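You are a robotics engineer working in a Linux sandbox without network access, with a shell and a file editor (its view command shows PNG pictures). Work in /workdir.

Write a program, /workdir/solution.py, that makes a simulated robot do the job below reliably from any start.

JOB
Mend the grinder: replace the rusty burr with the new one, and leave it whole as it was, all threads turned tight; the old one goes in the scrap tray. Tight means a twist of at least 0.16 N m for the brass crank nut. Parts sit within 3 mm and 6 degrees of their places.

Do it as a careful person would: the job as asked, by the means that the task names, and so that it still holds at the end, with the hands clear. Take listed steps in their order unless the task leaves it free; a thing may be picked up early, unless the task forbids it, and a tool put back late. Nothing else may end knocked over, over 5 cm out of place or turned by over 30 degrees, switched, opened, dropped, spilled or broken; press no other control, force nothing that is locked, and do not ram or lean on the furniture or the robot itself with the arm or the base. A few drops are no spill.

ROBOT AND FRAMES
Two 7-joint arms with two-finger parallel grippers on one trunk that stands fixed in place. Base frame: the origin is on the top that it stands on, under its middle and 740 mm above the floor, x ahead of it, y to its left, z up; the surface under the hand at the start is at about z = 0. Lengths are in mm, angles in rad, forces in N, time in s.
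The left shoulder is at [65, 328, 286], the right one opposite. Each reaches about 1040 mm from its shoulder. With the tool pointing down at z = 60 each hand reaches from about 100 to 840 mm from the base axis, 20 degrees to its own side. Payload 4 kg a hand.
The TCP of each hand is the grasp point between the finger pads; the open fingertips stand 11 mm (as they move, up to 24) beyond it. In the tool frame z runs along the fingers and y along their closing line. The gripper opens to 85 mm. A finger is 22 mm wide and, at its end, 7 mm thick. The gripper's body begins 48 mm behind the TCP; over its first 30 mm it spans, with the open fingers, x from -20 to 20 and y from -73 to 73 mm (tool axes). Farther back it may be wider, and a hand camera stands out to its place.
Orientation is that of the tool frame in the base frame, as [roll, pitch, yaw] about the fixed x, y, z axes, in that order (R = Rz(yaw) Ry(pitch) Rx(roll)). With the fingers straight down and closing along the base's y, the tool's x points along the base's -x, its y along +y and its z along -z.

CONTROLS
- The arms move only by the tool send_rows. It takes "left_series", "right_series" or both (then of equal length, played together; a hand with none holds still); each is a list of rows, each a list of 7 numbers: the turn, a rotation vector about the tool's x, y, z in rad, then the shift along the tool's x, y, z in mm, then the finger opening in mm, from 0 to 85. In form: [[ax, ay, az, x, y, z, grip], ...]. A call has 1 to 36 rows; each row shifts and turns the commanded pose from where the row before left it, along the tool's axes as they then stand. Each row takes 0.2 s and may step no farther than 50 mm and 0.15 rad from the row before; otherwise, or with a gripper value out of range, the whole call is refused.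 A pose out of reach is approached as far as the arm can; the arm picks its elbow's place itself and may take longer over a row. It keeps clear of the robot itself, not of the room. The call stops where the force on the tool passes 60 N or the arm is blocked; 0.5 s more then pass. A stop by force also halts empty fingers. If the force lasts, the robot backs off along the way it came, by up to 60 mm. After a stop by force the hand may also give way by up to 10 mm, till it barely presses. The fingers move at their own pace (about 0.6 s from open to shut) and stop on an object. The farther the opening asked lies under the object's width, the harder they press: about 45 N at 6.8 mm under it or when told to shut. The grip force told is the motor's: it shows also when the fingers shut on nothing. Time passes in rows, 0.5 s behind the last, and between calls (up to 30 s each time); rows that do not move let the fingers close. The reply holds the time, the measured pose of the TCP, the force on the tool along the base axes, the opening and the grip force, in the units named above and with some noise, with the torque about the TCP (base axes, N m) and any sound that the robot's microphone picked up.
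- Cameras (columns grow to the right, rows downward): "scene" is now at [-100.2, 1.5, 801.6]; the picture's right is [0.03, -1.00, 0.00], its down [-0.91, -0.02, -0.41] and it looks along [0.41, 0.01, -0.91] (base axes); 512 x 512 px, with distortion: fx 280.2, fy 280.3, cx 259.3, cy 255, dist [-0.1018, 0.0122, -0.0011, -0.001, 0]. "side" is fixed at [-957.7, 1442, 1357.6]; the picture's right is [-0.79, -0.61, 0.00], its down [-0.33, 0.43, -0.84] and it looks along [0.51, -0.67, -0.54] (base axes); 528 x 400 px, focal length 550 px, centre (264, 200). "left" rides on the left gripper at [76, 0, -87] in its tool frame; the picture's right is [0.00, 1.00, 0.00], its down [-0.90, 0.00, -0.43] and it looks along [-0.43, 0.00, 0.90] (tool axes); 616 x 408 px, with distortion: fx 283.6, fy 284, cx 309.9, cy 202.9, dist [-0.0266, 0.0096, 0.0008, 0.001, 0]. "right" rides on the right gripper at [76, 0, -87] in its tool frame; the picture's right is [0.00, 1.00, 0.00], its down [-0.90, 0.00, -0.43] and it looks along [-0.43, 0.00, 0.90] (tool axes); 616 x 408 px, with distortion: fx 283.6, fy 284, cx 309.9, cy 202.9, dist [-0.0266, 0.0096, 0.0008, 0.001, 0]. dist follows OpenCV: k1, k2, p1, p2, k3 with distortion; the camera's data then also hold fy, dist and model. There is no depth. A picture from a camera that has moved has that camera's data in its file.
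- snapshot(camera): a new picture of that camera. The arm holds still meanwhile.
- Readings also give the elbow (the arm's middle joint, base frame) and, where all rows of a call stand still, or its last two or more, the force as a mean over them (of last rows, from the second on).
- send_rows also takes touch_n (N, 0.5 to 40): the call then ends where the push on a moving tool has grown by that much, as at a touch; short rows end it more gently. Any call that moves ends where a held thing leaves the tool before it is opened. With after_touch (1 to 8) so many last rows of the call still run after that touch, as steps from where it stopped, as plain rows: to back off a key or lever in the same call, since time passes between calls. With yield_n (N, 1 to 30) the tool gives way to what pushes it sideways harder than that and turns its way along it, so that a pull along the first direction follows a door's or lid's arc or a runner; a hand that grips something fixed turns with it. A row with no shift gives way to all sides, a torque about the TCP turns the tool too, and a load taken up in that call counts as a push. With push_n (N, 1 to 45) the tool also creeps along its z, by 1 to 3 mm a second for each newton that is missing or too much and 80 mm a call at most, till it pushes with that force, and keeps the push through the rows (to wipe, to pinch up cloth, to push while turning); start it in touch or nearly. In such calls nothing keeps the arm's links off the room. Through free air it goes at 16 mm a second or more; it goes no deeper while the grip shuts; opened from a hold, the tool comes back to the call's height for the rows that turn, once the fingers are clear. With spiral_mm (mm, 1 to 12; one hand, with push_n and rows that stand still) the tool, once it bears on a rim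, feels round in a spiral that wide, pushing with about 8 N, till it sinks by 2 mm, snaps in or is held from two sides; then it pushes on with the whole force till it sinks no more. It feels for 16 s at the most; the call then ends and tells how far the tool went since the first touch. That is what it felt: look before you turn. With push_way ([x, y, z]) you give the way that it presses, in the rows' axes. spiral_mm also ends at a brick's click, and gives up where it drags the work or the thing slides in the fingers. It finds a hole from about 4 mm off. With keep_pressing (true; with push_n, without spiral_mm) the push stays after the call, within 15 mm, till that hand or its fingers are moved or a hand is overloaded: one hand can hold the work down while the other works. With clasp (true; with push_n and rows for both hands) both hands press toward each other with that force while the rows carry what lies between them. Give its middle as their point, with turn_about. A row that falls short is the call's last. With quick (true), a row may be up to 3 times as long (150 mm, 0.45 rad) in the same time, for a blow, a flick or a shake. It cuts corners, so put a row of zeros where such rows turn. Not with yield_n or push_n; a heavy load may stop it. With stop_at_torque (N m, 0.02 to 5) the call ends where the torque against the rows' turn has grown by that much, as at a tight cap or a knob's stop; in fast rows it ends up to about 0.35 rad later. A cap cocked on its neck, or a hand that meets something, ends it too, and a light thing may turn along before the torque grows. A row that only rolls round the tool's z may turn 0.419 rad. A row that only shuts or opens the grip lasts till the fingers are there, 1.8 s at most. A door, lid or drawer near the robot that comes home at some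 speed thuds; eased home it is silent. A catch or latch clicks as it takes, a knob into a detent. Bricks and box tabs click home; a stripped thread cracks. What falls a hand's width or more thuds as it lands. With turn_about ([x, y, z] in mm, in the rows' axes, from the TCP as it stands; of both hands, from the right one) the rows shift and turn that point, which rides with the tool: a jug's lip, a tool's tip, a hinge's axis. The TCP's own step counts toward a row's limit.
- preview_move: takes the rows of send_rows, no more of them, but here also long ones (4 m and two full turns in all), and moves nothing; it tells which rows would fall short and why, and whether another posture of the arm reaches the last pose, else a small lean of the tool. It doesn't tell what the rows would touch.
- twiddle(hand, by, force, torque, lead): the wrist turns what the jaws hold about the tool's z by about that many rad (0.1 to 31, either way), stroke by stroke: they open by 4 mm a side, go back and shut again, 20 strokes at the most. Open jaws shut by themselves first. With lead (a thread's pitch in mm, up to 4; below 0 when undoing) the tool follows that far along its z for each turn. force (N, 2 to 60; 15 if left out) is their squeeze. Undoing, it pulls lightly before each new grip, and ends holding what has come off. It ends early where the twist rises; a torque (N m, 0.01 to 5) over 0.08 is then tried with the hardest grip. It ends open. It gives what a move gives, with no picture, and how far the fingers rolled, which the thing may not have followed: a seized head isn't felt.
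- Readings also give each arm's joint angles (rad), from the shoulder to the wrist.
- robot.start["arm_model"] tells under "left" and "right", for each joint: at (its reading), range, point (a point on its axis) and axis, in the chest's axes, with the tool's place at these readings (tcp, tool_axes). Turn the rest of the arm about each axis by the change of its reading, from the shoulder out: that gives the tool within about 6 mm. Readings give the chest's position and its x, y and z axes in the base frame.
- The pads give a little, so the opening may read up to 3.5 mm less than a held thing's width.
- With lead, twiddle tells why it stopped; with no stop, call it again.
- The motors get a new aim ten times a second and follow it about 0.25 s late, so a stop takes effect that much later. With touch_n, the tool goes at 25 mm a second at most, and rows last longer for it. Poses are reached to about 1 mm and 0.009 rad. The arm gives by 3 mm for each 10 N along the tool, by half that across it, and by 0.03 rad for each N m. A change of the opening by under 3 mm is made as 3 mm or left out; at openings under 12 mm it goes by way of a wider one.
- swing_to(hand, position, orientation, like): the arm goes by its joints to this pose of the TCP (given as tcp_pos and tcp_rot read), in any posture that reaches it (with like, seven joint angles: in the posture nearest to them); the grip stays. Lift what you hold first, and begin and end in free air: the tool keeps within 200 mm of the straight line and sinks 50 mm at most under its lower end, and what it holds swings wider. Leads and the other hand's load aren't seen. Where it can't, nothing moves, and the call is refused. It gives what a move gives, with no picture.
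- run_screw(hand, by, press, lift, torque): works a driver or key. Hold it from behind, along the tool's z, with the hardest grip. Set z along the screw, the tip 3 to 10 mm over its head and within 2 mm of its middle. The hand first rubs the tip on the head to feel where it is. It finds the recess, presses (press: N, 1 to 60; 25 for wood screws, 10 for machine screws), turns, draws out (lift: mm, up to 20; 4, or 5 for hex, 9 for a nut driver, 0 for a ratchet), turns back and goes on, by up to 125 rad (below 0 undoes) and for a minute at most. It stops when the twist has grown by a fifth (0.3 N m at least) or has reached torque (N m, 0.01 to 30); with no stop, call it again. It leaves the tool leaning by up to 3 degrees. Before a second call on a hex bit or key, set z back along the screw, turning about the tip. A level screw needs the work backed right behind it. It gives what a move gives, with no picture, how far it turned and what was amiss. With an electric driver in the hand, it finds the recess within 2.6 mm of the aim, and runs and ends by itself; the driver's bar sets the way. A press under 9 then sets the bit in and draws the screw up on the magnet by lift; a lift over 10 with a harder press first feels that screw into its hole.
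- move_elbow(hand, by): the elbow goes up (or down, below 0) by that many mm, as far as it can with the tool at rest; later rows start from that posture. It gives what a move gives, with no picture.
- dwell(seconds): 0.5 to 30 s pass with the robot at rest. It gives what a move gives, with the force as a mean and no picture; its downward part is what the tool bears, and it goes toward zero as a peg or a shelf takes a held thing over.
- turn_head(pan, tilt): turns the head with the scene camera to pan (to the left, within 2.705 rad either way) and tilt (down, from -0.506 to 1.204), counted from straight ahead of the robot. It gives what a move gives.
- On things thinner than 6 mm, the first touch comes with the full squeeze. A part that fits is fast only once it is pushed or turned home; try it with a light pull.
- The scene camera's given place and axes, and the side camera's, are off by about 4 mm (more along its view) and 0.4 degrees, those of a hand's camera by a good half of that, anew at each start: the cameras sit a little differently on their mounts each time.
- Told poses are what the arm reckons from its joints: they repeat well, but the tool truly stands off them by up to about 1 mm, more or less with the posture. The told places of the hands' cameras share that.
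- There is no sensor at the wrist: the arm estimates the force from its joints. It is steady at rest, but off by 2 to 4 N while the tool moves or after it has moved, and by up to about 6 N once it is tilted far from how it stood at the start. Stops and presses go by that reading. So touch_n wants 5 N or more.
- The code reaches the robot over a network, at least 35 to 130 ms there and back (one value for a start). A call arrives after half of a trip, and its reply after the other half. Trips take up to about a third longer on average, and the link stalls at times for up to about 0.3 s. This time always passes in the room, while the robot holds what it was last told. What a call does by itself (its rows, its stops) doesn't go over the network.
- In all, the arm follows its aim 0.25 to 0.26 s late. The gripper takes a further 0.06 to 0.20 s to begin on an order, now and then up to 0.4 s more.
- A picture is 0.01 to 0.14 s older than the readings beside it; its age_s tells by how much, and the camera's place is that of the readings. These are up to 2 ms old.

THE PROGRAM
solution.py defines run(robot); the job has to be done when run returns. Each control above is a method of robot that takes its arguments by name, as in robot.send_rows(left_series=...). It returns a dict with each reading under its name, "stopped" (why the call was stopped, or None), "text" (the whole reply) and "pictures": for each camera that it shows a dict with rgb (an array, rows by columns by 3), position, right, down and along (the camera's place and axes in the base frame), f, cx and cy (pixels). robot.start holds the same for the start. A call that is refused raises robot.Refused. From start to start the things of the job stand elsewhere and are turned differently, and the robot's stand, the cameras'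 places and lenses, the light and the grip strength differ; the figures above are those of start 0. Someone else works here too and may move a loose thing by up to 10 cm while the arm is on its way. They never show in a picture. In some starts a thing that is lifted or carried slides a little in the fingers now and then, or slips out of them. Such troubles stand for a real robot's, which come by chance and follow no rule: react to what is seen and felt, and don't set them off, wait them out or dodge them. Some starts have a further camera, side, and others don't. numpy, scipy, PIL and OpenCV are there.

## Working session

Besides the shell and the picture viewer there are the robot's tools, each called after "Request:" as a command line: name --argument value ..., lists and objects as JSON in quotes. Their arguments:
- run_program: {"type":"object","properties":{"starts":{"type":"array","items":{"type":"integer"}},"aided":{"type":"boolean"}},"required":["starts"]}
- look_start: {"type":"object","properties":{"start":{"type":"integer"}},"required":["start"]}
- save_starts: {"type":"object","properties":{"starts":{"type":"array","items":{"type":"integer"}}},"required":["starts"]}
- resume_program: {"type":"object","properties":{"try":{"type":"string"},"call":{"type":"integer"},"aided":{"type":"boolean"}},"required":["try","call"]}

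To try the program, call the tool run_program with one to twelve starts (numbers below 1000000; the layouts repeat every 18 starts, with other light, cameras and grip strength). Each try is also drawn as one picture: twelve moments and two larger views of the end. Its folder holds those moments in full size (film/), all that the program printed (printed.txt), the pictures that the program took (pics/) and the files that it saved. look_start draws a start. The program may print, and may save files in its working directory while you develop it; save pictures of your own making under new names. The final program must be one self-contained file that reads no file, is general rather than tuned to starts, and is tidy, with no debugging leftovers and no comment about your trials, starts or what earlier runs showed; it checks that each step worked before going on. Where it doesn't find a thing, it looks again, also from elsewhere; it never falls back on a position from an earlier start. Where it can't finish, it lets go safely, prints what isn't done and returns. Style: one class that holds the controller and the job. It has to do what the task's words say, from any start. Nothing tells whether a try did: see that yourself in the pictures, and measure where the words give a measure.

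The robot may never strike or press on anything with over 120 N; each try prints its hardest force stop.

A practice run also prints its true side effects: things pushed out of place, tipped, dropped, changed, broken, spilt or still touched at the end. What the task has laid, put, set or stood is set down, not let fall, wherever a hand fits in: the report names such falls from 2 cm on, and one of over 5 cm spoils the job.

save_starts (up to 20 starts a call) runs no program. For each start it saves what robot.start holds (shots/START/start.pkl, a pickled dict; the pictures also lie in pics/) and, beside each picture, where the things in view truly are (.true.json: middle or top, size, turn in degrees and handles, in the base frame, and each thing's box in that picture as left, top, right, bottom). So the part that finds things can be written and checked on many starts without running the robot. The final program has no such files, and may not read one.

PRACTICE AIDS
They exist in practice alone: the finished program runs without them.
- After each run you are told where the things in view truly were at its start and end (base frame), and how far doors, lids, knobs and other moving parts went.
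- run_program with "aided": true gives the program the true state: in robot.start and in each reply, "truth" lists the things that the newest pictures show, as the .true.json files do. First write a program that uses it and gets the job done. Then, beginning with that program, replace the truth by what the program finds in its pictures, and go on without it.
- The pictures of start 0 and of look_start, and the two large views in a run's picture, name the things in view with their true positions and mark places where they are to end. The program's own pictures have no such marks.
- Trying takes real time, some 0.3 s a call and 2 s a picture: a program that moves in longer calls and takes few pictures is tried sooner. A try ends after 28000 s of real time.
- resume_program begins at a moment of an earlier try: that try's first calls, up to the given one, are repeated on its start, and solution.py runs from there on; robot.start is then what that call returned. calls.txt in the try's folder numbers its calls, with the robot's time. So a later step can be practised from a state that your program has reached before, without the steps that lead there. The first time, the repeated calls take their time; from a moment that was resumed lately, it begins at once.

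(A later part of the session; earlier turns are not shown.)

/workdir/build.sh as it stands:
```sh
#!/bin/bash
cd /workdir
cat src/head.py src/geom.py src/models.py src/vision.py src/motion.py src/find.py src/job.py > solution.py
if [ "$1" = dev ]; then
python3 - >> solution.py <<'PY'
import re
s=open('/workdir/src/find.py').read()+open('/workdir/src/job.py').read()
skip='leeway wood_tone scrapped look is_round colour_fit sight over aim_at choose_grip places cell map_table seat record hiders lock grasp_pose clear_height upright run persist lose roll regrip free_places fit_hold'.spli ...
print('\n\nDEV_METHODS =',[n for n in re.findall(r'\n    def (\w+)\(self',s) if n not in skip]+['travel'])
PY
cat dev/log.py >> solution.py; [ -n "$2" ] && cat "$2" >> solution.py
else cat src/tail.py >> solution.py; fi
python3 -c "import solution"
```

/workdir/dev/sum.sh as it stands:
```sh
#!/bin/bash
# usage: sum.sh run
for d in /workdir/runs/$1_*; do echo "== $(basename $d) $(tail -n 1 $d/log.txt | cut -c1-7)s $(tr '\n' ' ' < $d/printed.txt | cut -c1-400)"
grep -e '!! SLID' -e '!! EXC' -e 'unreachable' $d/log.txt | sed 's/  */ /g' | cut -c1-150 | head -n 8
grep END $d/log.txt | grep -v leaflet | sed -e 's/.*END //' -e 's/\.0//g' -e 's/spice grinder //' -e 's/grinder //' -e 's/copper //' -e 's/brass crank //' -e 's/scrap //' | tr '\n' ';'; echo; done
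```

Request:
run_program --starts '[174,156,192,210,228,157,152,147,158,149,159,144]' --aided true

```text
start 174: the program ran to its end; ended at 649 s after 394 calls; force stops 0; side effects: none; picture: runs/062_start174/film.png
truly, at the start (base frame, mm): spice grinder body middle [562.0, -33.0, 86.0], turned 58.0 degrees; new burr middle [413.0, 86.0, 11.0], turned 80.0 degrees; copper hopper middle [562.0, -33.0, 105.0], turned 58.0 degrees; grinder crank middle [582.0, 0.0, 162.0], turned 58.0 degrees; brass crank nut middle [562.0, -33.0, 166.0], turned 58.0 degrees; rusty burr middle [562.0, -33.0, 86.0], turned 58.0 degrees; scrap tray top [803.0, -92.0, 4.0], turned 35.0 degrees
truly, at the end (base frame, mm): spice grinder body middle [562.0, -33.0, 86.0], turned 58.0 degrees; new burr middle [562.0, -32.0, 86.0], turned -140.0 degrees; copper hopper middle [562.0, -32.0, 105.0], turned 57.0 degrees; grinder crank middle [583.0, -1.0, 162.0], turned 57.0 degrees; brass crank nut middle [562.0, -33.0, 166.0], turned 137.0 degrees; rusty burr middle [809.0, -93.0, 15.0], turned -52.0 degrees; scrap tray top [803.0, -92.0, 4.0], turned 35.0 degrees
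The grinder is mended.

start 156: the program ran to its end; ended at 660 s after 393 calls; force stops 0; side effects: none; picture: runs/062_start156/film.png
truly, at the start (base frame, mm): spice grinder body middle [562.0, -33.0, 86.0], turned 58.0 degrees; new burr middle [413.0, 86.0, 11.0], turned 80.0 degrees; copper hopper middle [562.0, -33.0, 105.0], turned 58.0 degrees; grinder crank middle [582.0, 0.0, 162.0], turned 58.0 degrees; brass crank nut middle [562.0, -33.0, 166.0], turned 58.0 degrees; rusty burr middle [562.0, -33.0, 86.0], turned 58.0 degrees; scrap tray top [803.0, -92.0, 4.0], turned 35.0 degrees
truly, at the end (base frame, mm): spice grinder body middle [562.0, -33.0, 86.0], turned 58.0 degrees; new burr middle [562.0, -32.0, 86.0], turned -149.0 degrees; copper hopper middle [561.0, -33.0, 105.0], turned 57.0 degrees; grinder crank middle [582.0, -1.0, 162.0], turned 58.0 degrees; brass crank nut middle [562.0, -33.0, 166.0], turned 136.0 degrees; rusty burr middle [808.0, -95.0, 15.0], turned -52.0 degrees; scrap tray top [803.0, -92.0, 4.0], turned 35.0 degrees
The grinder is mended.

start 192: the program ran to its end; ended at 676 s after 396 calls; force stops 0; side effects: none; picture: runs/062_start192/film.png
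truly, at the start (base frame, mm): spice grinder body middle [562.0, -32.0, 86.0], turned 58.0 degrees; new burr middle [413.0, 87.0, 11.0], turned 80.0 degrees; copper hopper middle [562.0, -32.0, 105.0], turned 58.0 degrees; grinder crank middle [582.0, 0.0, 162.0], turned 58.0 degrees; brass crank nut middle [562.0, -32.0, 166.0], turned 58.0 degrees; rusty burr middle [562.0, -32.0, 86.0], turned 58.0 degrees; scrap tray top [803.0, -92.0, 4.0], turned 35.0 degrees
truly, at the end (base frame, mm): spice grinder body middle [562.0, -32.0, 86.0], turned 58.0 degrees; new burr middle [562.0, -33.0, 86.0], turned -179.0 degrees; copper hopper middle [563.0, -33.0, 105.0], turned 58.0 degrees; grinder crank middle [583.0, -1.0, 162.0], turned 57.0 degrees; brass crank nut middle [562.0, -32.0, 166.0], turned 136.0 degrees; rusty burr middle [809.0, -93.0, 15.0], turned -52.0 degrees; scrap tray top [803.0, -92.0, 4.0], turned 35.0 degrees
The grinder is mended.

start 210: the program ran to its end; ended at 660 s after 391 calls; force stops 0; side effects: none; picture: runs/062_start210/film.png
truly, at the start (base frame, mm): spice grinder body middle [562.0, -33.0, 86.0], turned 58.0 degrees; new burr middle [413.0, 86.0, 11.0], turned 80.0 degrees; copper hopper middle [562.0, -33.0, 105.0], turned 58.0 degrees; grinder crank middle [582.0, 0.0, 162.0], turned 58.0 degrees; brass crank nut middle [562.0, -33.0, 166.0], turned 58.0 degrees; scrap tray top [803.0, -92.0, 4.0], turned 35.0 degrees
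truly, at the end (base frame, mm): spice grinder body middle [562.0, -33.0, 86.0], turned 58.0 degrees; new burr middle [562.0, -32.0, 86.0], turned -148.0 degrees; copper hopper middle [562.0, -33.0, 105.0], turned 57.0 degrees; grinder crank middle [582.0, 0.0, 162.0], turned 58.0 degrees; brass crank nut middle [562.0, -33.0, 166.0], turned 133.0 degrees; rusty burr middle [808.0, -95.0, 15.0], turned -52.0 degrees; scrap tray top [803.0, -92.0, 4.0], turned 35.0 degrees
The grinder is mended.

start 228: the program ran to its end; ended at 687 s after 429 calls; force stops 0; side effects: none; picture: runs/062_start228/film.png
truly, at the start (base frame, mm): spice grinder body middle [562.0, -33.0, 86.0], turned 58.0 degrees; new burr middle [413.0, 86.0, 11.0], turned 80.0 degrees; copper hopper middle [562.0, -33.0, 105.0], turned 58.0 degrees; grinder crank middle [582.0, 0.0, 162.0], turned 58.0 degrees; brass crank nut middle [562.0, -33.0, 166.0], turned 58.0 degrees; scrap tray top [803.0, -92.0, 4.0], turned 35.0 degrees
truly, at the end (base frame, mm): spice grinder body middle [562.0, -33.0, 86.0], turned 58.0 degrees; new burr middle [563.0, -33.0, 86.0], turned -143.0 degrees; copper hopper middle [562.0, -32.0, 105.0], turned 69.0 degrees; grinder crank middle [582.0, 0.0, 162.0], turned 57.0 degrees; brass crank nut middle [562.0, -33.0, 166.0], turned 134.0 degrees; rusty burr middle [807.0, -93.0, 15.0], turned -48.0 degrees; scrap tray top [803.0, -92.0, 4.0], turned 35.0 degrees
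The grinder is mended.

start 157: the program ran to its end; ended at 645 s after 388 calls; force stops 0; side effects: none; picture: runs/062_start157/film.png
truly, at the start (base frame, mm): spice grinder body middle [591.0, -3.0, 86.0], turned -37.0 degrees; new burr middle [366.0, -82.0, 11.0], turned 32.0 degrees; copper hopper middle [591.0, -3.0, 105.0], turned -37.0 degrees; grinder crank middle [621.0, -26.0, 162.0], turned -37.0 degrees; brass crank nut middle [591.0, -3.0, 166.0], turned -37.0 degrees; scrap tray top [802.0, -142.0, 4.0], turned 94.0 degrees
truly, at the end (base frame, mm): spice grinder body middle [591.0, -3.0, 86.0], turned -37.0 degrees; new burr middle [591.0, -3.0, 86.0], turned -108.0 degrees; copper hopper middle [591.0, -3.0, 105.0], turned -37.0 degrees; grinder crank middle [621.0, -26.0, 162.0], turned -37.0 degrees; brass crank nut middle [591.0, -3.0, 166.0], turned 44.0 degrees; rusty burr middle [807.0, -143.0, 15.0], turned -137.0 degrees; scrap tray top [802.0, -142.0, 4.0], turned 94.0 degrees
The grinder is mended.

start 152: the program ran to its end; ended at 818 s after 478 calls; force stops 0; side effects: none; picture: runs/062_start152/film.png
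truly, at the start (base frame, mm): spice grinder body middle [375.0, -170.0, 86.0], turned -13.0 degrees; new burr middle [493.0, -26.0, 11.0], turned 106.0 degrees; copper hopper middle [375.0, -170.0, 105.0], turned -13.0 degrees; grinder crank middle [413.0, -178.0, 162.0], turned -13.0 degrees; brass crank nut middle [375.0, -170.0, 166.0], turned -13.0 degrees; rusty burr middle [375.0, -170.0, 86.0], turned -13.0 degrees; scrap tray top [659.0, -65.0, 4.0], turned -35.0 degrees; spice grinder leaflet middle [672.0, 153.0, 133.0], turned -7.0 degrees; scrap tray middle [659.0, -65.0, 11.0], turned -35.0 degrees
truly, at the end (base frame, mm): spice grinder body middle [376.0, -169.0, 86.0], turned -13.0 degrees; new burr middle [375.0, -169.0, 86.0], turned 102.0 degrees; copper hopper middle [376.0, -169.0, 105.0], turned 156.0 degrees; grinder crank middle [413.0, -178.0, 162.0], turned -13.0 degrees; brass crank nut middle [376.0, -169.0, 166.0], turned 75.0 degrees; rusty burr middle [664.0, -58.0, 15.0], turned 97.0 degrees; scrap tray top [659.0, -65.0, 4.0], turned -35.0 degrees
Setback: the hopper has slipped out of the fingers.
The grinder is mended.

start 147: the program ran to its end; ended at 665 s after 395 calls; force stops 0; side effects: none; picture: runs/062_start147/film.png
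truly, at the start (base frame, mm): spice grinder body middle [422.0, -109.0, 86.0], turned -13.0 degrees; new burr middle [212.0, -30.0, 11.0], turned 146.0 degrees; copper hopper middle [422.0, -109.0, 105.0], turned -13.0 degrees; grinder crank middle [459.0, -117.0, 162.0], turned -13.0 degrees; brass crank nut middle [422.0, -109.0, 166.0], turned -13.0 degrees; rusty burr middle [422.0, -109.0, 86.0], turned -13.0 degrees; scrap tray top [604.0, -63.0, 4.0], turned 24.0 degrees
truly, at the end (base frame, mm): spice grinder body middle [422.0, -109.0, 86.0], turned -13.0 degrees; new burr middle [422.0, -108.0, 86.0], turned -82.0 degrees; copper hopper middle [422.0, -109.0, 105.0], turned -14.0 degrees; grinder crank middle [459.0, -117.0, 162.0], turned -13.0 degrees; brass crank nut middle [422.0, -109.0, 166.0], turned 137.0 degrees; rusty burr middle [603.0, -55.0, 15.0], turned 5.0 degrees; scrap tray top [604.0, -63.0, 4.0], turned 24.0 degrees
The grinder is mended.

start 158: the program ran to its end; ended at 714 s after 431 calls; force stops 0; side effects: none; picture: runs/062_start158/film.png
truly, at the start (base frame, mm): spice grinder body middle [245.0, 66.0, 86.0], turned -65.0 degrees; new burr middle [162.0, 206.0, 11.0], turned 8.0 degrees; copper hopper middle [245.0, 66.0, 105.0], turned -65.0 degrees; grinder crank middle [261.0, 31.0, 162.0], turned -65.0 degrees; brass crank nut middle [245.0, 66.0, 166.0], turned -65.0 degrees; rusty burr middle [245.0, 66.0, 86.0], turned -65.0 degrees; scrap tray top [313.0, -183.0, 4.0], turned -93.0 degrees; spice grinder leaflet middle [565.0, -216.0, 133.0], turned -89.0 degrees; scrap tray middle [313.0, -183.0, 11.0], turned -93.0 degrees
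truly, at the end (base frame, mm): spice grinder body middle [246.0, 67.0, 86.0], turned -66.0 degrees; new burr middle [246.0, 67.0, 86.0], turned 47.0 degrees; copper hopper middle [246.0, 66.0, 105.0], turned -69.0 degrees; grinder crank middle [262.0, 32.0, 162.0], turned -66.0 degrees; brass crank nut middle [246.0, 67.0, 166.0], turned 15.0 degrees; rusty burr middle [322.0, -195.0, 15.0], turned 1.0 degrees; scrap tray top [313.0, -196.0, 4.0], turned -88.0 degrees
Setback: the old burr has slipped out of the fingers.
The grinder is mended.

start 149: the program ran to its end; ended at 744 s after 458 calls; force stops 0; side effects: none; picture: runs/062_start149/film.png
truly, at the start (base frame, mm): spice grinder body middle [628.0, -125.0, 86.0], turned 13.0 degrees; new burr middle [695.0, 25.0, 11.0], turned 155.0 degrees; copper hopper middle [628.0, -125.0, 105.0], turned 13.0 degrees; grinder crank middle [665.0, -116.0, 162.0], turned 13.0 degrees; brass crank nut middle [628.0, -125.0, 166.0], turned 13.0 degrees; rusty burr middle [628.0, -125.0, 86.0], turned 13.0 degrees; scrap tray top [807.0, -101.0, 4.0], turned 11.0 degrees
truly, at the end (base frame, mm): spice grinder body middle [627.0, -125.0, 86.0], turned 13.0 degrees; new burr middle [628.0, -125.0, 86.0], turned -95.0 degrees; copper hopper middle [628.0, -125.0, 105.0], turned 8.0 degrees; grinder crank middle [665.0, -116.0, 162.0], turned 13.0 degrees; brass crank nut middle [627.0, -125.0, 166.0], turned -59.0 degrees; rusty burr middle [808.0, -95.0, 15.0], turned 13.0 degrees; scrap tray top [807.0, -101.0, 4.0], turned 11.0 degrees
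Setback: the nut has slipped out of the fingers.
The grinder is mended.

start 159: the program ran to its end; ended at 682 s after 424 calls; force stops 0; side effects: none; picture: runs/062_start159/film.png
truly, at the start (base frame, mm): spice grinder body middle [617.0, 143.0, 86.0], turned 172.0 degrees; new burr middle [730.0, -99.0, 11.0], turned -74.0 degrees; copper hopper middle [617.0, 143.0, 105.0], turned 172.0 degrees; grinder crank middle [579.0, 148.0, 162.0], turned 172.0 degrees; brass crank nut middle [617.0, 143.0, 166.0], turned 172.0 degrees; scrap tray top [433.0, 102.0, 4.0], turned 145.0 degrees; spice grinder leaflet middle [428.0, -198.0, 133.0], turned -163.0 degrees; scrap tray middle [433.0, 102.0, 11.0], turned 145.0 degrees
truly, at the end (base frame, mm): spice grinder body middle [617.0, 143.0, 86.0], turned 172.0 degrees; new burr middle [616.0, 143.0, 86.0], turned -65.0 degrees; copper hopper middle [616.0, 144.0, 105.0], turned 175.0 degrees; grinder crank middle [579.0, 149.0, 162.0], turned 171.0 degrees; brass crank nut middle [617.0, 143.0, 166.0], turned -88.0 degrees; rusty burr middle [437.0, 104.0, 15.0], turned -169.0 degrees; scrap tray top [433.0, 102.0, 4.0], turned 145.0 degrees; spice grinder leaflet middle [428.0, -198.0, 133.0], turned -163.0 degrees
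Setback: the hopper has slipped out of the fingers.
The grinder is mended.

start 144: the program ran to its end; ended at 954 s after 535 calls; force stops 0; side effects: none; picture: runs/062_start144/film.png
truly, at the start (base frame, mm): spice grinder body middle [184.0, 84.0, 86.0], turned -66.0 degrees; new burr middle [249.0, 228.0, 11.0], turned -115.0 degrees; copper hopper middle [184.0, 84.0, 105.0], turned -66.0 degrees; grinder crank middle [199.0, 49.0, 162.0], turned -66.0 degrees; brass crank nut middle [184.0, 84.0, 166.0], turned -66.0 degrees; rusty burr middle [184.0, 84.0, 86.0], turned -66.0 degrees; scrap tray top [251.0, -134.0, 4.0], turned -89.0 degrees; spice grinder leaflet middle [588.0, -114.0, 133.0], turned -78.0 degrees; scrap tray middle [251.0, -134.0, 11.0], turned -89.0 degrees
truly, at the end (base frame, mm): spice grinder body middle [184.0, 84.0, 86.0], turned -66.0 degrees; new burr middle [184.0, 85.0, 86.0], turned -114.0 degrees; copper hopper middle [184.0, 84.0, 105.0], turned 125.0 degrees; grinder crank middle [199.0, 49.0, 162.0], turned -66.0 degrees; brass crank nut middle [184.0, 84.0, 166.0], turned 14.0 degrees; rusty burr middle [255.0, -132.0, 15.0], turned 81.0 degrees; scrap tray top [251.0, -134.0, 4.0], turned -89.0 degrees
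Setback: the crank has slipped out of the fingers.
Setback: the crank has slipped out of the fingers.
Setback: the hopper has slipped out of the fingers.
The grinder is mended.
```

```bash
cd /workdir && ./build.sh && wc -l solution.py && awk 'length>120' solution.py | wc -l && cp solution.py dev/final_v4.py && dev/sum.sh 062 | head -60; grep -n "open(\|pickle\|log(" solution.py
```

```text
1481 solution.py
0
== 062_start144  954.2 s Setback: the crank has slipped out of the fingers. Setback: the crank has slipped out of the fingers. Setback: the hopper has slipped out of the fingers. The grinder is mended. 
 237.4 !! SLID crank [-13. 0.7 4.6] -> [ 52.3 -25.3 202.3] true [389.0, 182.0, 39.0] 175.0 106
 319.3 !! SLID crank [-9.8 -0.4 4.9] -> [-8.5 12.4 55.5] true [530.0, 377.0, 20.0] -151.0 0
 413.2 !! SLID hopper [ 0.4 0. 33.5] -> [ 58. 17.4 101.7] true [686.0, 258.0, 29.0] -135.0 88
body [184, 84, 86] -66 0;new burr [184, 85, 86] -114 0;hopper [184, 84, 105] 125 0;crank [199, 49, 162] -66 4;nut [184, 84, 166] 14 0;rusty burr [255, -132, 15] 81 0;tray [251, -134, 11] -89 0;
== 062_start147  664.8 s The grinder is mended. 
 300.2 !! SLID old burr [-3.8 0.3 17.3] -> [-7. -0.1 19.6] true [422.0, -108.0, 194.0] -15.0 1
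body [422, -109, 86] -13 0;new burr [422, -108, 86] -82 0;hopper [422, -109, 105] -14 0;crank [459, -117, 162] -13 4;nut [422, -109, 166] 137 0;rusty burr [603, -55, 15] 5 0;tray [604, -63, 11] 24 0;
== 062_start149  743.8 s Setback: the nut has slipped out of the fingers. The grinder is mended. 
 474.8 !! SLID nut [ 1.5 0.2 17.2] -> [-68.3 85.8 232.3] true [472.0, -177.0, 8.0] -41.0 180
body [627, -125, 86] 13 0;new burr [628, -125, 86] -95 0;hopper [628, -125, 105] 8 0;crank [665, -116, 162] 13 4;nut [627, -125, 166] -59 0;rusty burr [808, -95, 15] 13 0;tray [807, -101, 11] 11 0;
== 062_start152  818.2 s Setback: the hopper has slipped out of the fingers. The grinder is mended. 
 506.3 !! SLID hopper [-1.1 -0.8 8.2] -> [-0.6 -7.4 4.4] true [431.0, -9.0, 46.0] 17.0 79
 662.6 !! SLID nut [ 0.3 -0.2 18.8] -> [ 2.6 -0.6 18.6] true [378.0, -168.0, 252.0] 75.0 0
body [376, -169, 86] -13 0;new burr [375, -169, 86] 102 0;hopper [376, -169, 105] 156 0;crank [413, -178, 162] -13 4;nut [376, -169, 166] 75 0;rusty burr [664, -58, 15] 97 0;tray [659, -65, 11] -35 0;
== 062_start156  660.3 s The grinder is mended. 
body [562, -33, 86] 58 0;new burr [562, -32, 86] -149 0;hopper [561, -33, 105] 57 0;crank [582, -1, 162] 58 4;nut [562, -33, 166] 136 0;rusty burr [808, -95, 15] -52 0;tray [803, -92, 11] 35 0;
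== 062_start157  644.6 s The grinder is mended. 
body [591, -3, 86] -37 0;new burr [591, -3, 86] -108 0;hopper [591, -3, 105] -37 0;crank [621, -26, 162] -37 4;nut [591, -3, 166] 44 0;tray [802, -142, 11] 94 0;rusty burr [807, -143, 15] -137 0;
== 062_start158  714.1 s Setback: the old burr has slipped out of the fingers. The grinder is mended. 
 221.1 !! SLID crank [-11.6 -0.5 5.7] -> [-14. 1. 8.1] true [508.0, 250.0, 232.0] 170.0 6
 234.4 !! SLID crank [-14. 0.3 7.9] -> [-12.3 0.2 6.2] true [510.0, 251.0, 20.0] 170.0 0
 309.8 !! SLID old burr [-4.6 1.1 18. ] -> [-11.7 -68.2 227.9] true [296.0, -79.0, 22.0] -84.0 93
body [246, 67, 86] -66 0;new burr [246, 67, 86] 47 0;hopper [246, 66, 105] -69 0;crank [262, 32, 162] -66 4;nut [246, 67, 166] 15 0;rusty burr [322, -195, 15] 1 180;tray [313, -196, 11] -88 0;
== 062_start159  681.5 s Setback: the hopper has slipped out of the fingers. The grinder is mended. 
 248.6 !! SLID hopper [ 1.3 -0.1 35. ] -> [ 1. 1. 93.] true [616.0, 143.0, 105.0] 175.0 0
body [617, 143, 86] 172 0;new burr [616, 143, 86] -65 0;hopper [616, 144, 105] 175 0;crank [579, 149, 162] 171 4;nut [617, 143, 166] -88 0;tray [433, 102, 11] 145 0;rusty burr [437, 104, 15] -169 0;
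== 062_start174  649.3 s The grinder is mended. 
body [562, -33, 86] 58 0;new burr [562, -32, 86] -140 0;hopper [562, -32, 105] 57 0;crank [583, -1, 162] 57 4;nut [562, -33, 166] 137 0;rusty burr [809, -93, 15] -52 0;tray [803, -92, 11] 35 0;
== 062_start192  676.1 s The grinder is mended. 
 363.9 !! SLID new burr [-7.5 -0.5 15.2] -> [-4.2 0. 14.3] true [562.0, -34.0, 256.0] -179.0 1
 458.3 !! SLID crank [-11.5 -1.3 5.5] -> [-12.7 0.9 6. ] true [582.0, -2.0, 233.0] 57.0 0
body [562, -32, 86] 58 0;new burr [562, -33, 86] -179 0;hopper [563, -33, 105] 58 0;crank [583, -1, 162] 57 4;nut [562, -32, 166] 136 0;rusty burr [809, -93, 15] -52 0;tray [803, -92, 11] 35 0;
== 062_start210  659.6 s The grinder is mended. 
 358.0 !! SLID new burr [-6.4 -0.5 15.9] -> [-4.6 0.7 17. ] true [561.0, -35.0, 224.0] -150.0 1
 452.5 !! SLID crank [-10.7 -1. 5.8] -> [-12.3 0.7 5.4] true [581.0, -3.0, 234.0] 58.0 0
body [562, -33, 86] 58 0;new burr [562, -32, 86] -148 0;hopper [562, -33, 105] 57 0;crank [582, 0, 162] 58 4;nut [562, -33, 166] 133 0;tray [803, -92, 11] 35 0;rusty burr [808, -95, 15] -52 0;
== 062_start228  687.4 s The grinder is mended. 
body [562, -33, 86] 58 0;new burr [563, -33, 86] -143 0;hopper [562, -32, 105] 69 0;crank [582, 0, 162] 57 4;nut [562, -33, 166] 134 0;tray [803, -92, 11] 35 0;rusty burr [807, -93, 15] -48 0;
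271:        level = np.log(soft + 8)
```

Request:
run_program --starts '[160,161,162,163,164,165,166,167,168,169,170,171]'

```text
start 160: the program ran to its end; ended at 658 s after 397 calls; force stops 0; side effects: none; picture: runs/063_start160/film.png
truly, at the start (base frame, mm): spice grinder body middle [460.0, -60.0, 86.0], turned 33.0 degrees; new burr middle [277.0, -129.0, 11.0], turned -171.0 degrees; copper hopper middle [460.0, -60.0, 105.0], turned 33.0 degrees; grinder crank middle [493.0, -39.0, 162.0], turned 33.0 degrees; brass crank nut middle [460.0, -60.0, 166.0], turned 33.0 degrees; rusty burr middle [460.0, -60.0, 86.0], turned 33.0 degrees; scrap tray top [808.0, -178.0, 4.0], turned 3.0 degrees
truly, at the end (base frame, mm): spice grinder body middle [460.0, -60.0, 86.0], turned 33.0 degrees; new burr middle [460.0, -60.0, 86.0], turned 24.0 degrees; copper hopper middle [461.0, -59.0, 105.0], turned 33.0 degrees; grinder crank middle [492.0, -39.0, 162.0], turned 33.0 degrees; brass crank nut middle [460.0, -60.0, 166.0], turned 105.0 degrees; rusty burr middle [811.0, -172.0, 15.0], turned 122.0 degrees; scrap tray top [808.0, -178.0, 4.0], turned 3.0 degrees
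The grinder is mended.

start 161: the program ran to its end; ended at 646 s after 396 calls; force stops 0; side effects: none; picture: runs/063_start161/film.png
truly, at the start (base frame, mm): spice grinder body middle [544.0, -137.0, 86.0], turned 56.0 degrees; new burr middle [395.0, 109.0, 11.0], turned -134.0 degrees; copper hopper middle [544.0, -137.0, 105.0], turned 56.0 degrees; grinder crank middle [565.0, -105.0, 162.0], turned 56.0 degrees; brass crank nut middle [544.0, -137.0, 166.0], turned 56.0 degrees; rusty burr middle [544.0, -137.0, 86.0], turned 56.0 degrees; scrap tray top [757.0, 5.0, 4.0], turned -30.0 degrees; spice grinder leaflet middle [746.0, 251.0, 133.0], turned 17.0 degrees
truly, at the end (base frame, mm): spice grinder body middle [544.0, -137.0, 86.0], turned 56.0 degrees; new burr middle [544.0, -137.0, 86.0], turned 76.0 degrees; copper hopper middle [544.0, -138.0, 105.0], turned 57.0 degrees; grinder crank middle [565.0, -105.0, 162.0], turned 56.0 degrees; brass crank nut middle [544.0, -137.0, 166.0], turned 158.0 degrees; rusty burr middle [760.0, 12.0, 15.0], turned 56.0 degrees; scrap tray top [757.0, 5.0, 4.0], turned -30.0 degrees
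The grinder is mended.

start 162: the program ran to its end; ended at 941 s after 533 calls; force stops 0; side effects: none; picture: runs/063_start162/film.png
truly, at the start (base frame, mm): spice grinder body middle [184.0, 84.0, 86.0], turned -66.0 degrees; new burr middle [249.0, 228.0, 11.0], turned -115.0 degrees; copper hopper middle [184.0, 84.0, 105.0], turned -66.0 degrees; grinder crank middle [199.0, 49.0, 162.0], turned -66.0 degrees; brass crank nut middle [184.0, 84.0, 166.0], turned -66.0 degrees; rusty burr middle [184.0, 84.0, 86.0], turned -66.0 degrees; scrap tray top [251.0, -134.0, 4.0], turned -89.0 degrees; spice grinder leaflet middle [588.0, -114.0, 133.0], turned -78.0 degrees; scrap tray middle [251.0, -134.0, 11.0], turned -89.0 degrees
truly, at the end (base frame, mm): spice grinder body middle [183.0, 84.0, 86.0], turned -68.0 degrees; new burr middle [182.0, 83.0, 86.0], turned -138.0 degrees; copper hopper middle [183.0, 84.0, 105.0], turned 99.0 degrees; grinder crank middle [197.0, 48.0, 162.0], turned -68.0 degrees; brass crank nut middle [183.0, 84.0, 166.0], turned 21.0 degrees; rusty burr middle [257.0, -130.0, 15.0], turned 83.0 degrees; scrap tray top [251.0, -134.0, 4.0], turned -89.0 degrees
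Setback: the hopper has slipped out of the fingers.
Setback: the new burr has slipped out of the fingers.
Setback: the hopper has slipped out of the fingers.
Setback: the hopper has slipped out of the fingers.
The grinder is mended.

start 163: the program ran to its end; ended at 669 s after 398 calls; force stops 0; side effects: none; picture: runs/063_start163/film.png
truly, at the start (base frame, mm): spice grinder body middle [476.0, -102.0, 86.0], turned 13.0 degrees; new burr middle [267.0, 9.0, 11.0], turned -152.0 degrees; copper hopper middle [476.0, -102.0, 105.0], turned 13.0 degrees; grinder crank middle [513.0, -94.0, 162.0], turned 13.0 degrees; brass crank nut middle [476.0, -102.0, 166.0], turned 13.0 degrees; rusty burr middle [476.0, -102.0, 86.0], turned 13.0 degrees; scrap tray top [734.0, -197.0, 4.0], turned -17.0 degrees; spice grinder leaflet middle [780.0, 176.0, 133.0], turned -1.0 degrees
truly, at the end (base frame, mm): spice grinder body middle [476.0, -102.0, 86.0], turned 13.0 degrees; new burr middle [476.0, -102.0, 86.0], turned -153.0 degrees; copper hopper middle [476.0, -103.0, 105.0], turned 14.0 degrees; grinder crank middle [513.0, -94.0, 162.0], turned 13.0 degrees; brass crank nut middle [476.0, -102.0, 166.0], turned 105.0 degrees; rusty burr middle [736.0, -191.0, 15.0], turned -7.0 degrees; scrap tray top [734.0, -197.0, 4.0], turned -17.0 degrees
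The grinder is mended.

start 164: the program ran to its end; ended at 674 s after 391 calls; force stops 0; side effects: none; picture: runs/063_start164/film.png
truly, at the start (base frame, mm): spice grinder body middle [561.0, -195.0, 86.0], turned 0.0 degrees; new burr middle [605.0, 6.0, 11.0], turned 63.0 degrees; copper hopper middle [561.0, -195.0, 105.0], turned 0.0 degrees; grinder crank middle [600.0, -195.0, 162.0], turned 0.0 degrees; brass crank nut middle [561.0, -195.0, 166.0], turned 0.0 degrees; rusty burr middle [561.0, -195.0, 86.0], turned 0.0 degrees; scrap tray top [750.0, -151.0, 4.0], turned -27.0 degrees; scrap tray middle [750.0, -151.0, 11.0], turned -27.0 degrees
truly, at the end (base frame, mm): spice grinder body middle [561.0, -195.0, 86.0], turned 0.0 degrees; new burr middle [561.0, -194.0, 86.0], turned 98.0 degrees; copper hopper middle [561.0, -195.0, 105.0], turned 1.0 degrees; grinder crank middle [600.0, -195.0, 162.0], turned -1.0 degrees; brass crank nut middle [561.0, -195.0, 166.0], turned 94.0 degrees; rusty burr middle [752.0, -144.0, 15.0], turned 90.0 degrees; scrap tray top [750.0, -151.0, 4.0], turned -27.0 degrees
The grinder is mended.

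start 165: the program ran to its end; ended at 663 s after 397 calls; force stops 0; side effects: none; picture: runs/063_start165/film.png
truly, at the start (base frame, mm): spice grinder body middle [422.0, -109.0, 86.0], turned -13.0 degrees; new burr middle [212.0, -30.0, 11.0], turned 146.0 degrees; copper hopper middle [422.0, -109.0, 105.0], turned -13.0 degrees; grinder crank middle [459.0, -117.0, 162.0], turned -13.0 degrees; brass crank nut middle [422.0, -109.0, 166.0], turned -13.0 degrees; rusty burr middle [422.0, -109.0, 86.0], turned -13.0 degrees; scrap tray top [604.0, -63.0, 4.0], turned 24.0 degrees
truly, at the end (base frame, mm): spice grinder body middle [422.0, -109.0, 86.0], turned -13.0 degrees; new burr middle [421.0, -109.0, 86.0], turned 157.0 degrees; copper hopper middle [422.0, -109.0, 105.0], turned -15.0 degrees; grinder crank middle [459.0, -118.0, 162.0], turned -14.0 degrees; brass crank nut middle [422.0, -109.0, 166.0], turned 85.0 degrees; rusty burr middle [602.0, -56.0, 15.0], turned 6.0 degrees; scrap tray top [604.0, -63.0, 4.0], turned 24.0 degrees
The grinder is mended.

start 166: the program ran to its end; ended at 632 s after 400 calls; force stops 0; side effects: none; picture: runs/063_start166/film.png
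truly, at the start (base frame, mm): spice grinder body middle [537.0, -209.0, 86.0], turned -3.0 degrees; new burr middle [491.0, -90.0, 11.0], turned -62.0 degrees; copper hopper middle [537.0, -209.0, 105.0], turned -3.0 degrees; grinder crank middle [575.0, -211.0, 162.0], turned -3.0 degrees; brass crank nut middle [537.0, -209.0, 166.0], turned -3.0 degrees; rusty burr middle [537.0, -209.0, 86.0], turned -3.0 degrees; scrap tray top [825.0, -56.0, 4.0], turned 8.0 degrees
truly, at the end (base frame, mm): spice grinder body middle [536.0, -209.0, 86.0], turned -3.0 degrees; new burr middle [536.0, -208.0, 86.0], turned -12.0 degrees; copper hopper middle [536.0, -209.0, 105.0], turned 6.0 degrees; grinder crank middle [575.0, -211.0, 162.0], turned -3.0 degrees; brass crank nut middle [536.0, -209.0, 166.0], turned 94.0 degrees; rusty burr middle [828.0, -49.0, 15.0], turned 97.0 degrees; scrap tray top [825.0, -56.0, 4.0], turned 8.0 degrees
The grinder is mended.

start 167: the program ran to its end; ended at 673 s after 395 calls; force stops 0; side effects: none; picture: runs/063_start167/film.png
truly, at the start (base frame, mm): spice grinder body middle [628.0, -125.0, 86.0], turned 13.0 degrees; new burr middle [695.0, 25.0, 11.0], turned 155.0 degrees; copper hopper middle [628.0, -125.0, 105.0], turned 13.0 degrees; grinder crank middle [665.0, -116.0, 162.0], turned 13.0 degrees; brass crank nut middle [628.0, -125.0, 166.0], turned 13.0 degrees; scrap tray top [807.0, -101.0, 4.0], turned 11.0 degrees
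truly, at the end (base frame, mm): spice grinder body middle [628.0, -125.0, 86.0], turned 13.0 degrees; new burr middle [629.0, -125.0, 86.0], turned -95.0 degrees; copper hopper middle [628.0, -125.0, 105.0], turned 12.0 degrees; grinder crank middle [665.0, -116.0, 162.0], turned 13.0 degrees; brass crank nut middle [628.0, -125.0, 166.0], turned 97.0 degrees; rusty burr middle [809.0, -94.0, 15.0], turned 12.0 degrees; scrap tray top [807.0, -101.0, 4.0], turned 11.0 degrees
The grinder is mended.

start 168: the program ran to its end; ended at 484 s after 290 calls; force stops 0; side effects: sm hopper on the floor; picture: runs/063_start168/film.png
truly, at the start (base frame, mm): spice grinder body middle [389.0, -122.0, 86.0], turned -11.0 degrees; new burr middle [231.0, 6.0, 11.0], turned -150.0 degrees; copper hopper middle [389.0, -122.0, 105.0], turned -11.0 degrees; grinder crank middle [426.0, -130.0, 162.0], turned -11.0 degrees; brass crank nut middle [389.0, -122.0, 166.0], turned -11.0 degrees; rusty burr middle [389.0, -122.0, 86.0], turned -11.0 degrees; scrap tray top [638.0, -75.0, 4.0], turned 31.0 degrees; spice grinder leaflet middle [611.0, 149.0, 133.0], turned -1.0 degrees; scrap tray middle [638.0, -75.0, 11.0], turned 31.0 degrees
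truly, at the end (base frame, mm): spice grinder body middle [389.0, -122.0, 86.0], turned -11.0 degrees; new burr middle [388.0, -122.0, 86.0], turned -20.0 degrees; copper hopper middle [39.0, -1019.0, -711.0], turned 81.0 degrees; grinder crank middle [691.0, -265.0, 20.0], turned -170.0 degrees; brass crank nut middle [542.0, -220.0, 8.0], turned 55.0 degrees; rusty burr middle [642.0, -78.0, 15.0], turned -43.0 degrees; scrap tray top [638.0, -75.0, 4.0], turned 31.0 degrees
Setback: the hopper has slipped out of the fingers.
Stopped: the hopper is nowhere to be seen. Not done: fitting the hopper, fitting the crank, fitting the nut, levelling the crank.

start 169: the program ran to its end; ended at 639 s after 390 calls; force stops 0; side effects: none; picture: runs/063_start169/film.png
truly, at the start (base frame, mm): spice grinder body middle [449.0, -68.0, 86.0], turned 1.0 degrees; new burr middle [608.0, 47.0, 11.0], turned 41.0 degrees; copper hopper middle [449.0, -68.0, 105.0], turned 1.0 degrees; grinder crank middle [487.0, -67.0, 162.0], turned 1.0 degrees; brass crank nut middle [449.0, -68.0, 166.0], turned 1.0 degrees; rusty burr middle [449.0, -68.0, 86.0], turned 1.0 degrees; scrap tray top [677.0, -191.0, 4.0], turned 39.0 degrees
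truly, at the end (base frame, mm): spice grinder body middle [449.0, -68.0, 86.0], turned 1.0 degrees; new burr middle [449.0, -67.0, 86.0], turned -65.0 degrees; copper hopper middle [450.0, -68.0, 105.0], turned 14.0 degrees; grinder crank middle [487.0, -67.0, 162.0], turned 1.0 degrees; brass crank nut middle [449.0, -68.0, 166.0], turned 74.0 degrees; rusty burr middle [682.0, -193.0, 15.0], turned -29.0 degrees; scrap tray top [677.0, -191.0, 4.0], turned 39.0 degrees
The grinder is mended.

start 170: the program ran to its end; ended at 630 s after 387 calls; force stops 0; side effects: none; picture: runs/063_start170/film.png
truly, at the start (base frame, mm): spice grinder body middle [375.0, -170.0, 86.0], turned -13.0 degrees; new burr middle [493.0, -26.0, 11.0], turned 106.0 degrees; copper hopper middle [375.0, -170.0, 105.0], turned -13.0 degrees; grinder crank middle [413.0, -178.0, 162.0], turned -13.0 degrees; brass crank nut middle [375.0, -170.0, 166.0], turned -13.0 degrees; rusty burr middle [375.0, -170.0, 86.0], turned -13.0 degrees; scrap tray top [659.0, -65.0, 4.0], turned -35.0 degrees; spice grinder leaflet middle [672.0, 153.0, 133.0], turned -7.0 degrees
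truly, at the end (base frame, mm): spice grinder body middle [376.0, -169.0, 86.0], turned -13.0 degrees; new burr middle [375.0, -169.0, 86.0], turned 106.0 degrees; copper hopper middle [375.0, -169.0, 105.0], turned -13.0 degrees; grinder crank middle [413.0, -178.0, 162.0], turned -13.0 degrees; brass crank nut middle [376.0, -169.0, 166.0], turned 75.0 degrees; rusty burr middle [662.0, -58.0, 15.0], turned 97.0 degrees; scrap tray top [659.0, -65.0, 4.0], turned -35.0 degrees
The grinder is mended.

start 171: the program ran to its end; ended at 659 s after 393 calls; force stops 0; side effects: none; picture: runs/063_start171/film.png
truly, at the start (base frame, mm): spice grinder body middle [581.0, -185.0, 86.0], turned 45.0 degrees; new burr middle [406.0, 41.0, 11.0], turned 175.0 degrees; copper hopper middle [581.0, -185.0, 105.0], turned 45.0 degrees; grinder crank middle [607.0, -158.0, 162.0], turned 45.0 degrees; brass crank nut middle [581.0, -185.0, 166.0], turned 45.0 degrees; scrap tray top [729.0, 1.0, 4.0], turned 4.0 degrees
truly, at the end (base frame, mm): spice grinder body middle [581.0, -185.0, 86.0], turned 45.0 degrees; new burr middle [580.0, -185.0, 86.0], turned 24.0 degrees; copper hopper middle [580.0, -186.0, 105.0], turned 44.0 degrees; grinder crank middle [608.0, -158.0, 162.0], turned 45.0 degrees; brass crank nut middle [581.0, -185.0, 166.0], turned 125.0 degrees; rusty burr middle [728.0, 8.0, 15.0], turned 165.0 degrees; scrap tray top [729.0, 1.0, 4.0], turned 4.0 degrees
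The grinder is mended.
```

View /workdir/runs/063_start168/film.png

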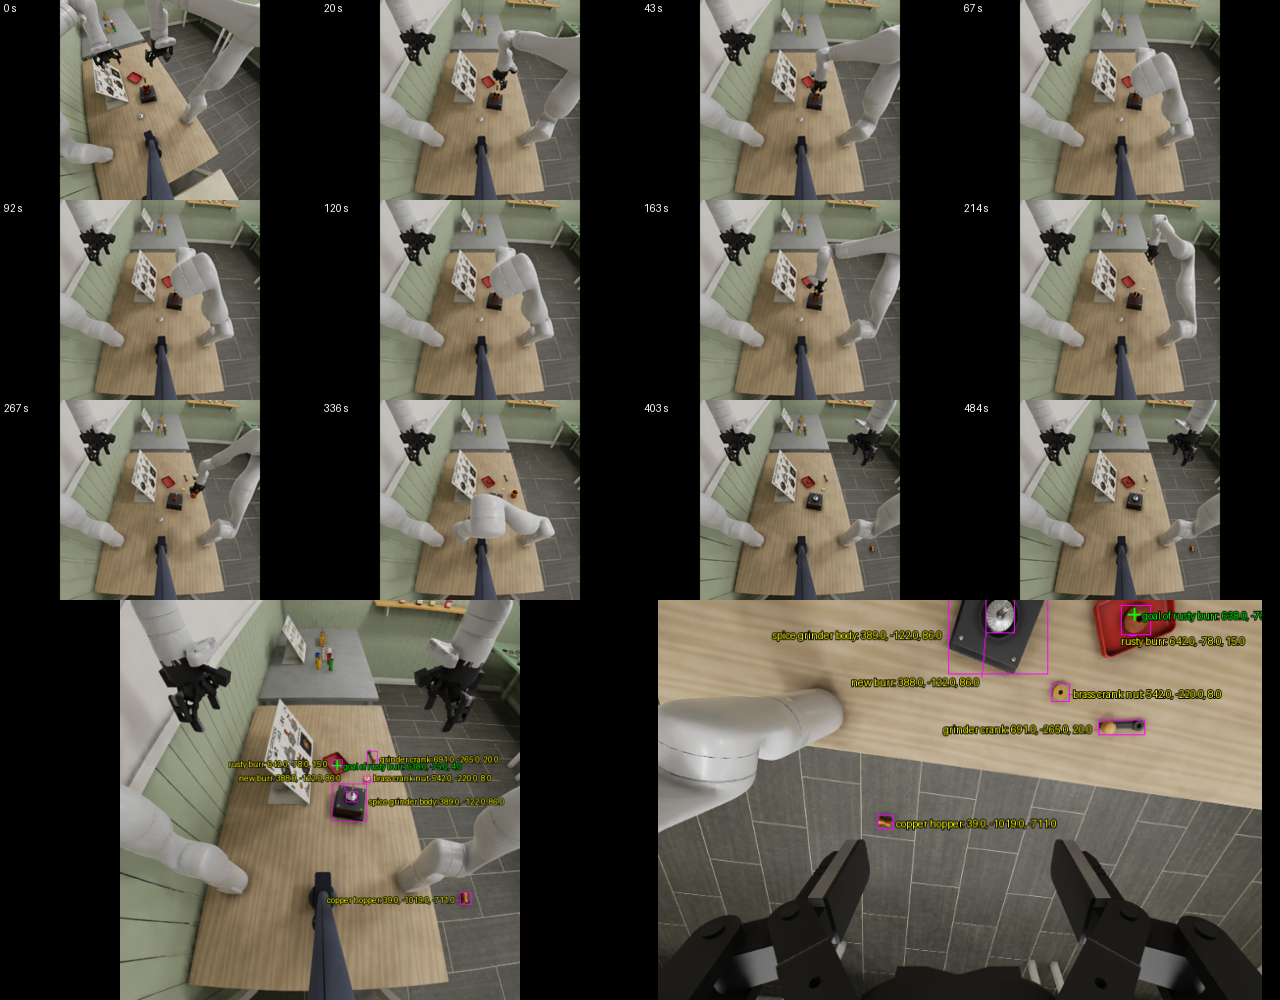

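```bash
cd /workdir && ls runs/063_start168 && wc -l runs/063_start168/calls.txt && sed -n 195,290p runs/063_start168/calls.txt | cut -c1-220; ls runs/063_start168/pics | tail -50
```

```text
calls.txt
film
film.png
pics
printed.txt
solution.py
290 runs/063_start168/calls.txt
195 349.1 s send_rows
196 349.2 s snapshot
197 350.2 s send_rows
198 351.0 s send_rows
199 351.9 s send_rows
200 352.7 s send_rows
201 353.5 s send_rows
202 354.3 s send_rows
203 362.1 s send_rows
204 363.3 s send_rows
205 368.9 s send_rows
206 369.0 s snapshot
207 370.3 s send_rows
208 370.6 s preview_move
209 374.2 s send_rows
210 378.9 s send_rows
211 379.0 s snapshot
212 379.9 s send_rows
213 382.5 s send_rows
214 383.3 s send_rows
215 383.4 s snapshot
216 385.3 s send_rows
217 387.0 s send_rows
218 388.4 s send_rows
219 388.5 s snapshot
220 389.2 s preview_move
221 391.2 s send_rows
222 392.2 s send_rows
223 392.3 s preview_move
224 393.1 s send_rows
225 394.3 s send_rows
226 394.5 s preview_move
227 395.7 s send_rows
228 395.8 s snapshot
229 397.0 s preview_move
230 401.8 s send_rows
231 402.9 s turn_head
232 403.0 s snapshot
233 403.4 s preview_move
234 408.4 s send_rows
235 408.5 s snapshot
236 410.4 s preview_move
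237 412.2 s send_rows
238 412.3 s snapshot
239 414.3 s preview_move
240 416.5 s send_rows
241 416.6 s snapshot
242 418.7 s preview_move
243 420.9 s send_rows
244 421.0 s snapshot
245 423.1 s preview_move
246 426.5 s send_rows
247 426.6 s snapshot
248 429.3 s preview_move
249 432.1 s send_rows
250 432.2 s snapshot
251 434.9 s preview_move
252 437.3 s send_rows
253 437.4 s snapshot
254 439.6 s preview_move
255 441.8 s send_rows
256 441.9 s snapshot
257 443.9 s preview_move
258 446.1 s send_rows
259 446.2 s snapshot
260 447.1 s preview_move
261 449.3 s send_rows
262 449.4 s snapshot
263 450.4 s preview_move
264 452.6 s send_rows
265 452.7 s snapshot
266 454.7 s preview_move
267 454.8 s preview_move
268 454.9 s preview_move
269 455.0 s preview_move
270 455.1 s preview_move
271 455.2 s preview_move
272 455.3 s preview_move
273 455.4 s preview_move
274 455.7 s preview_move
275 459.3 s send_rows
276 459.4 s snapshot
277 460.2 s preview_move
278 464.6 s send_rows
279 464.8 s snapshot
280 466.3 s preview_move
281 469.7 s send_rows
282 469.8 s snapshot
283 472.0 s preview_move
284 475.0 s send_rows
285 475.1 s snapshot
286 476.6 s send_rows
287 476.7 s preview_move
288 477.5 s send_rows
289 477.7 s preview_move
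290 483.7 s send_rows
221_right.json
221_right.png
226_right.json
226_right.png
230_right.json
230_right.png
232_right.json
232_right.png
243_right.json
243_right.png
249_right.json
249_right.png
253_right.json
253_right.png
257_right.json
257_right.png
267_right.json
267_right.png
271_scene.json
271_scene.png
274_right.json
274_right.png
277_right.json
277_right.png
280_right.json
280_right.png
283_right.json
283_right.png
287_right.json
287_right.png
290_right.json
290_right.png
293_right.json
293_right.png
296_right.json
296_right.png
299_right.json
299_right.png
303_right.json
303_right.png
306_right.json
306_right.png
317_right.json
317_right.png
320_right.json
320_right.png
323_right.json
323_right.png
327_right.json
327_right.png
```

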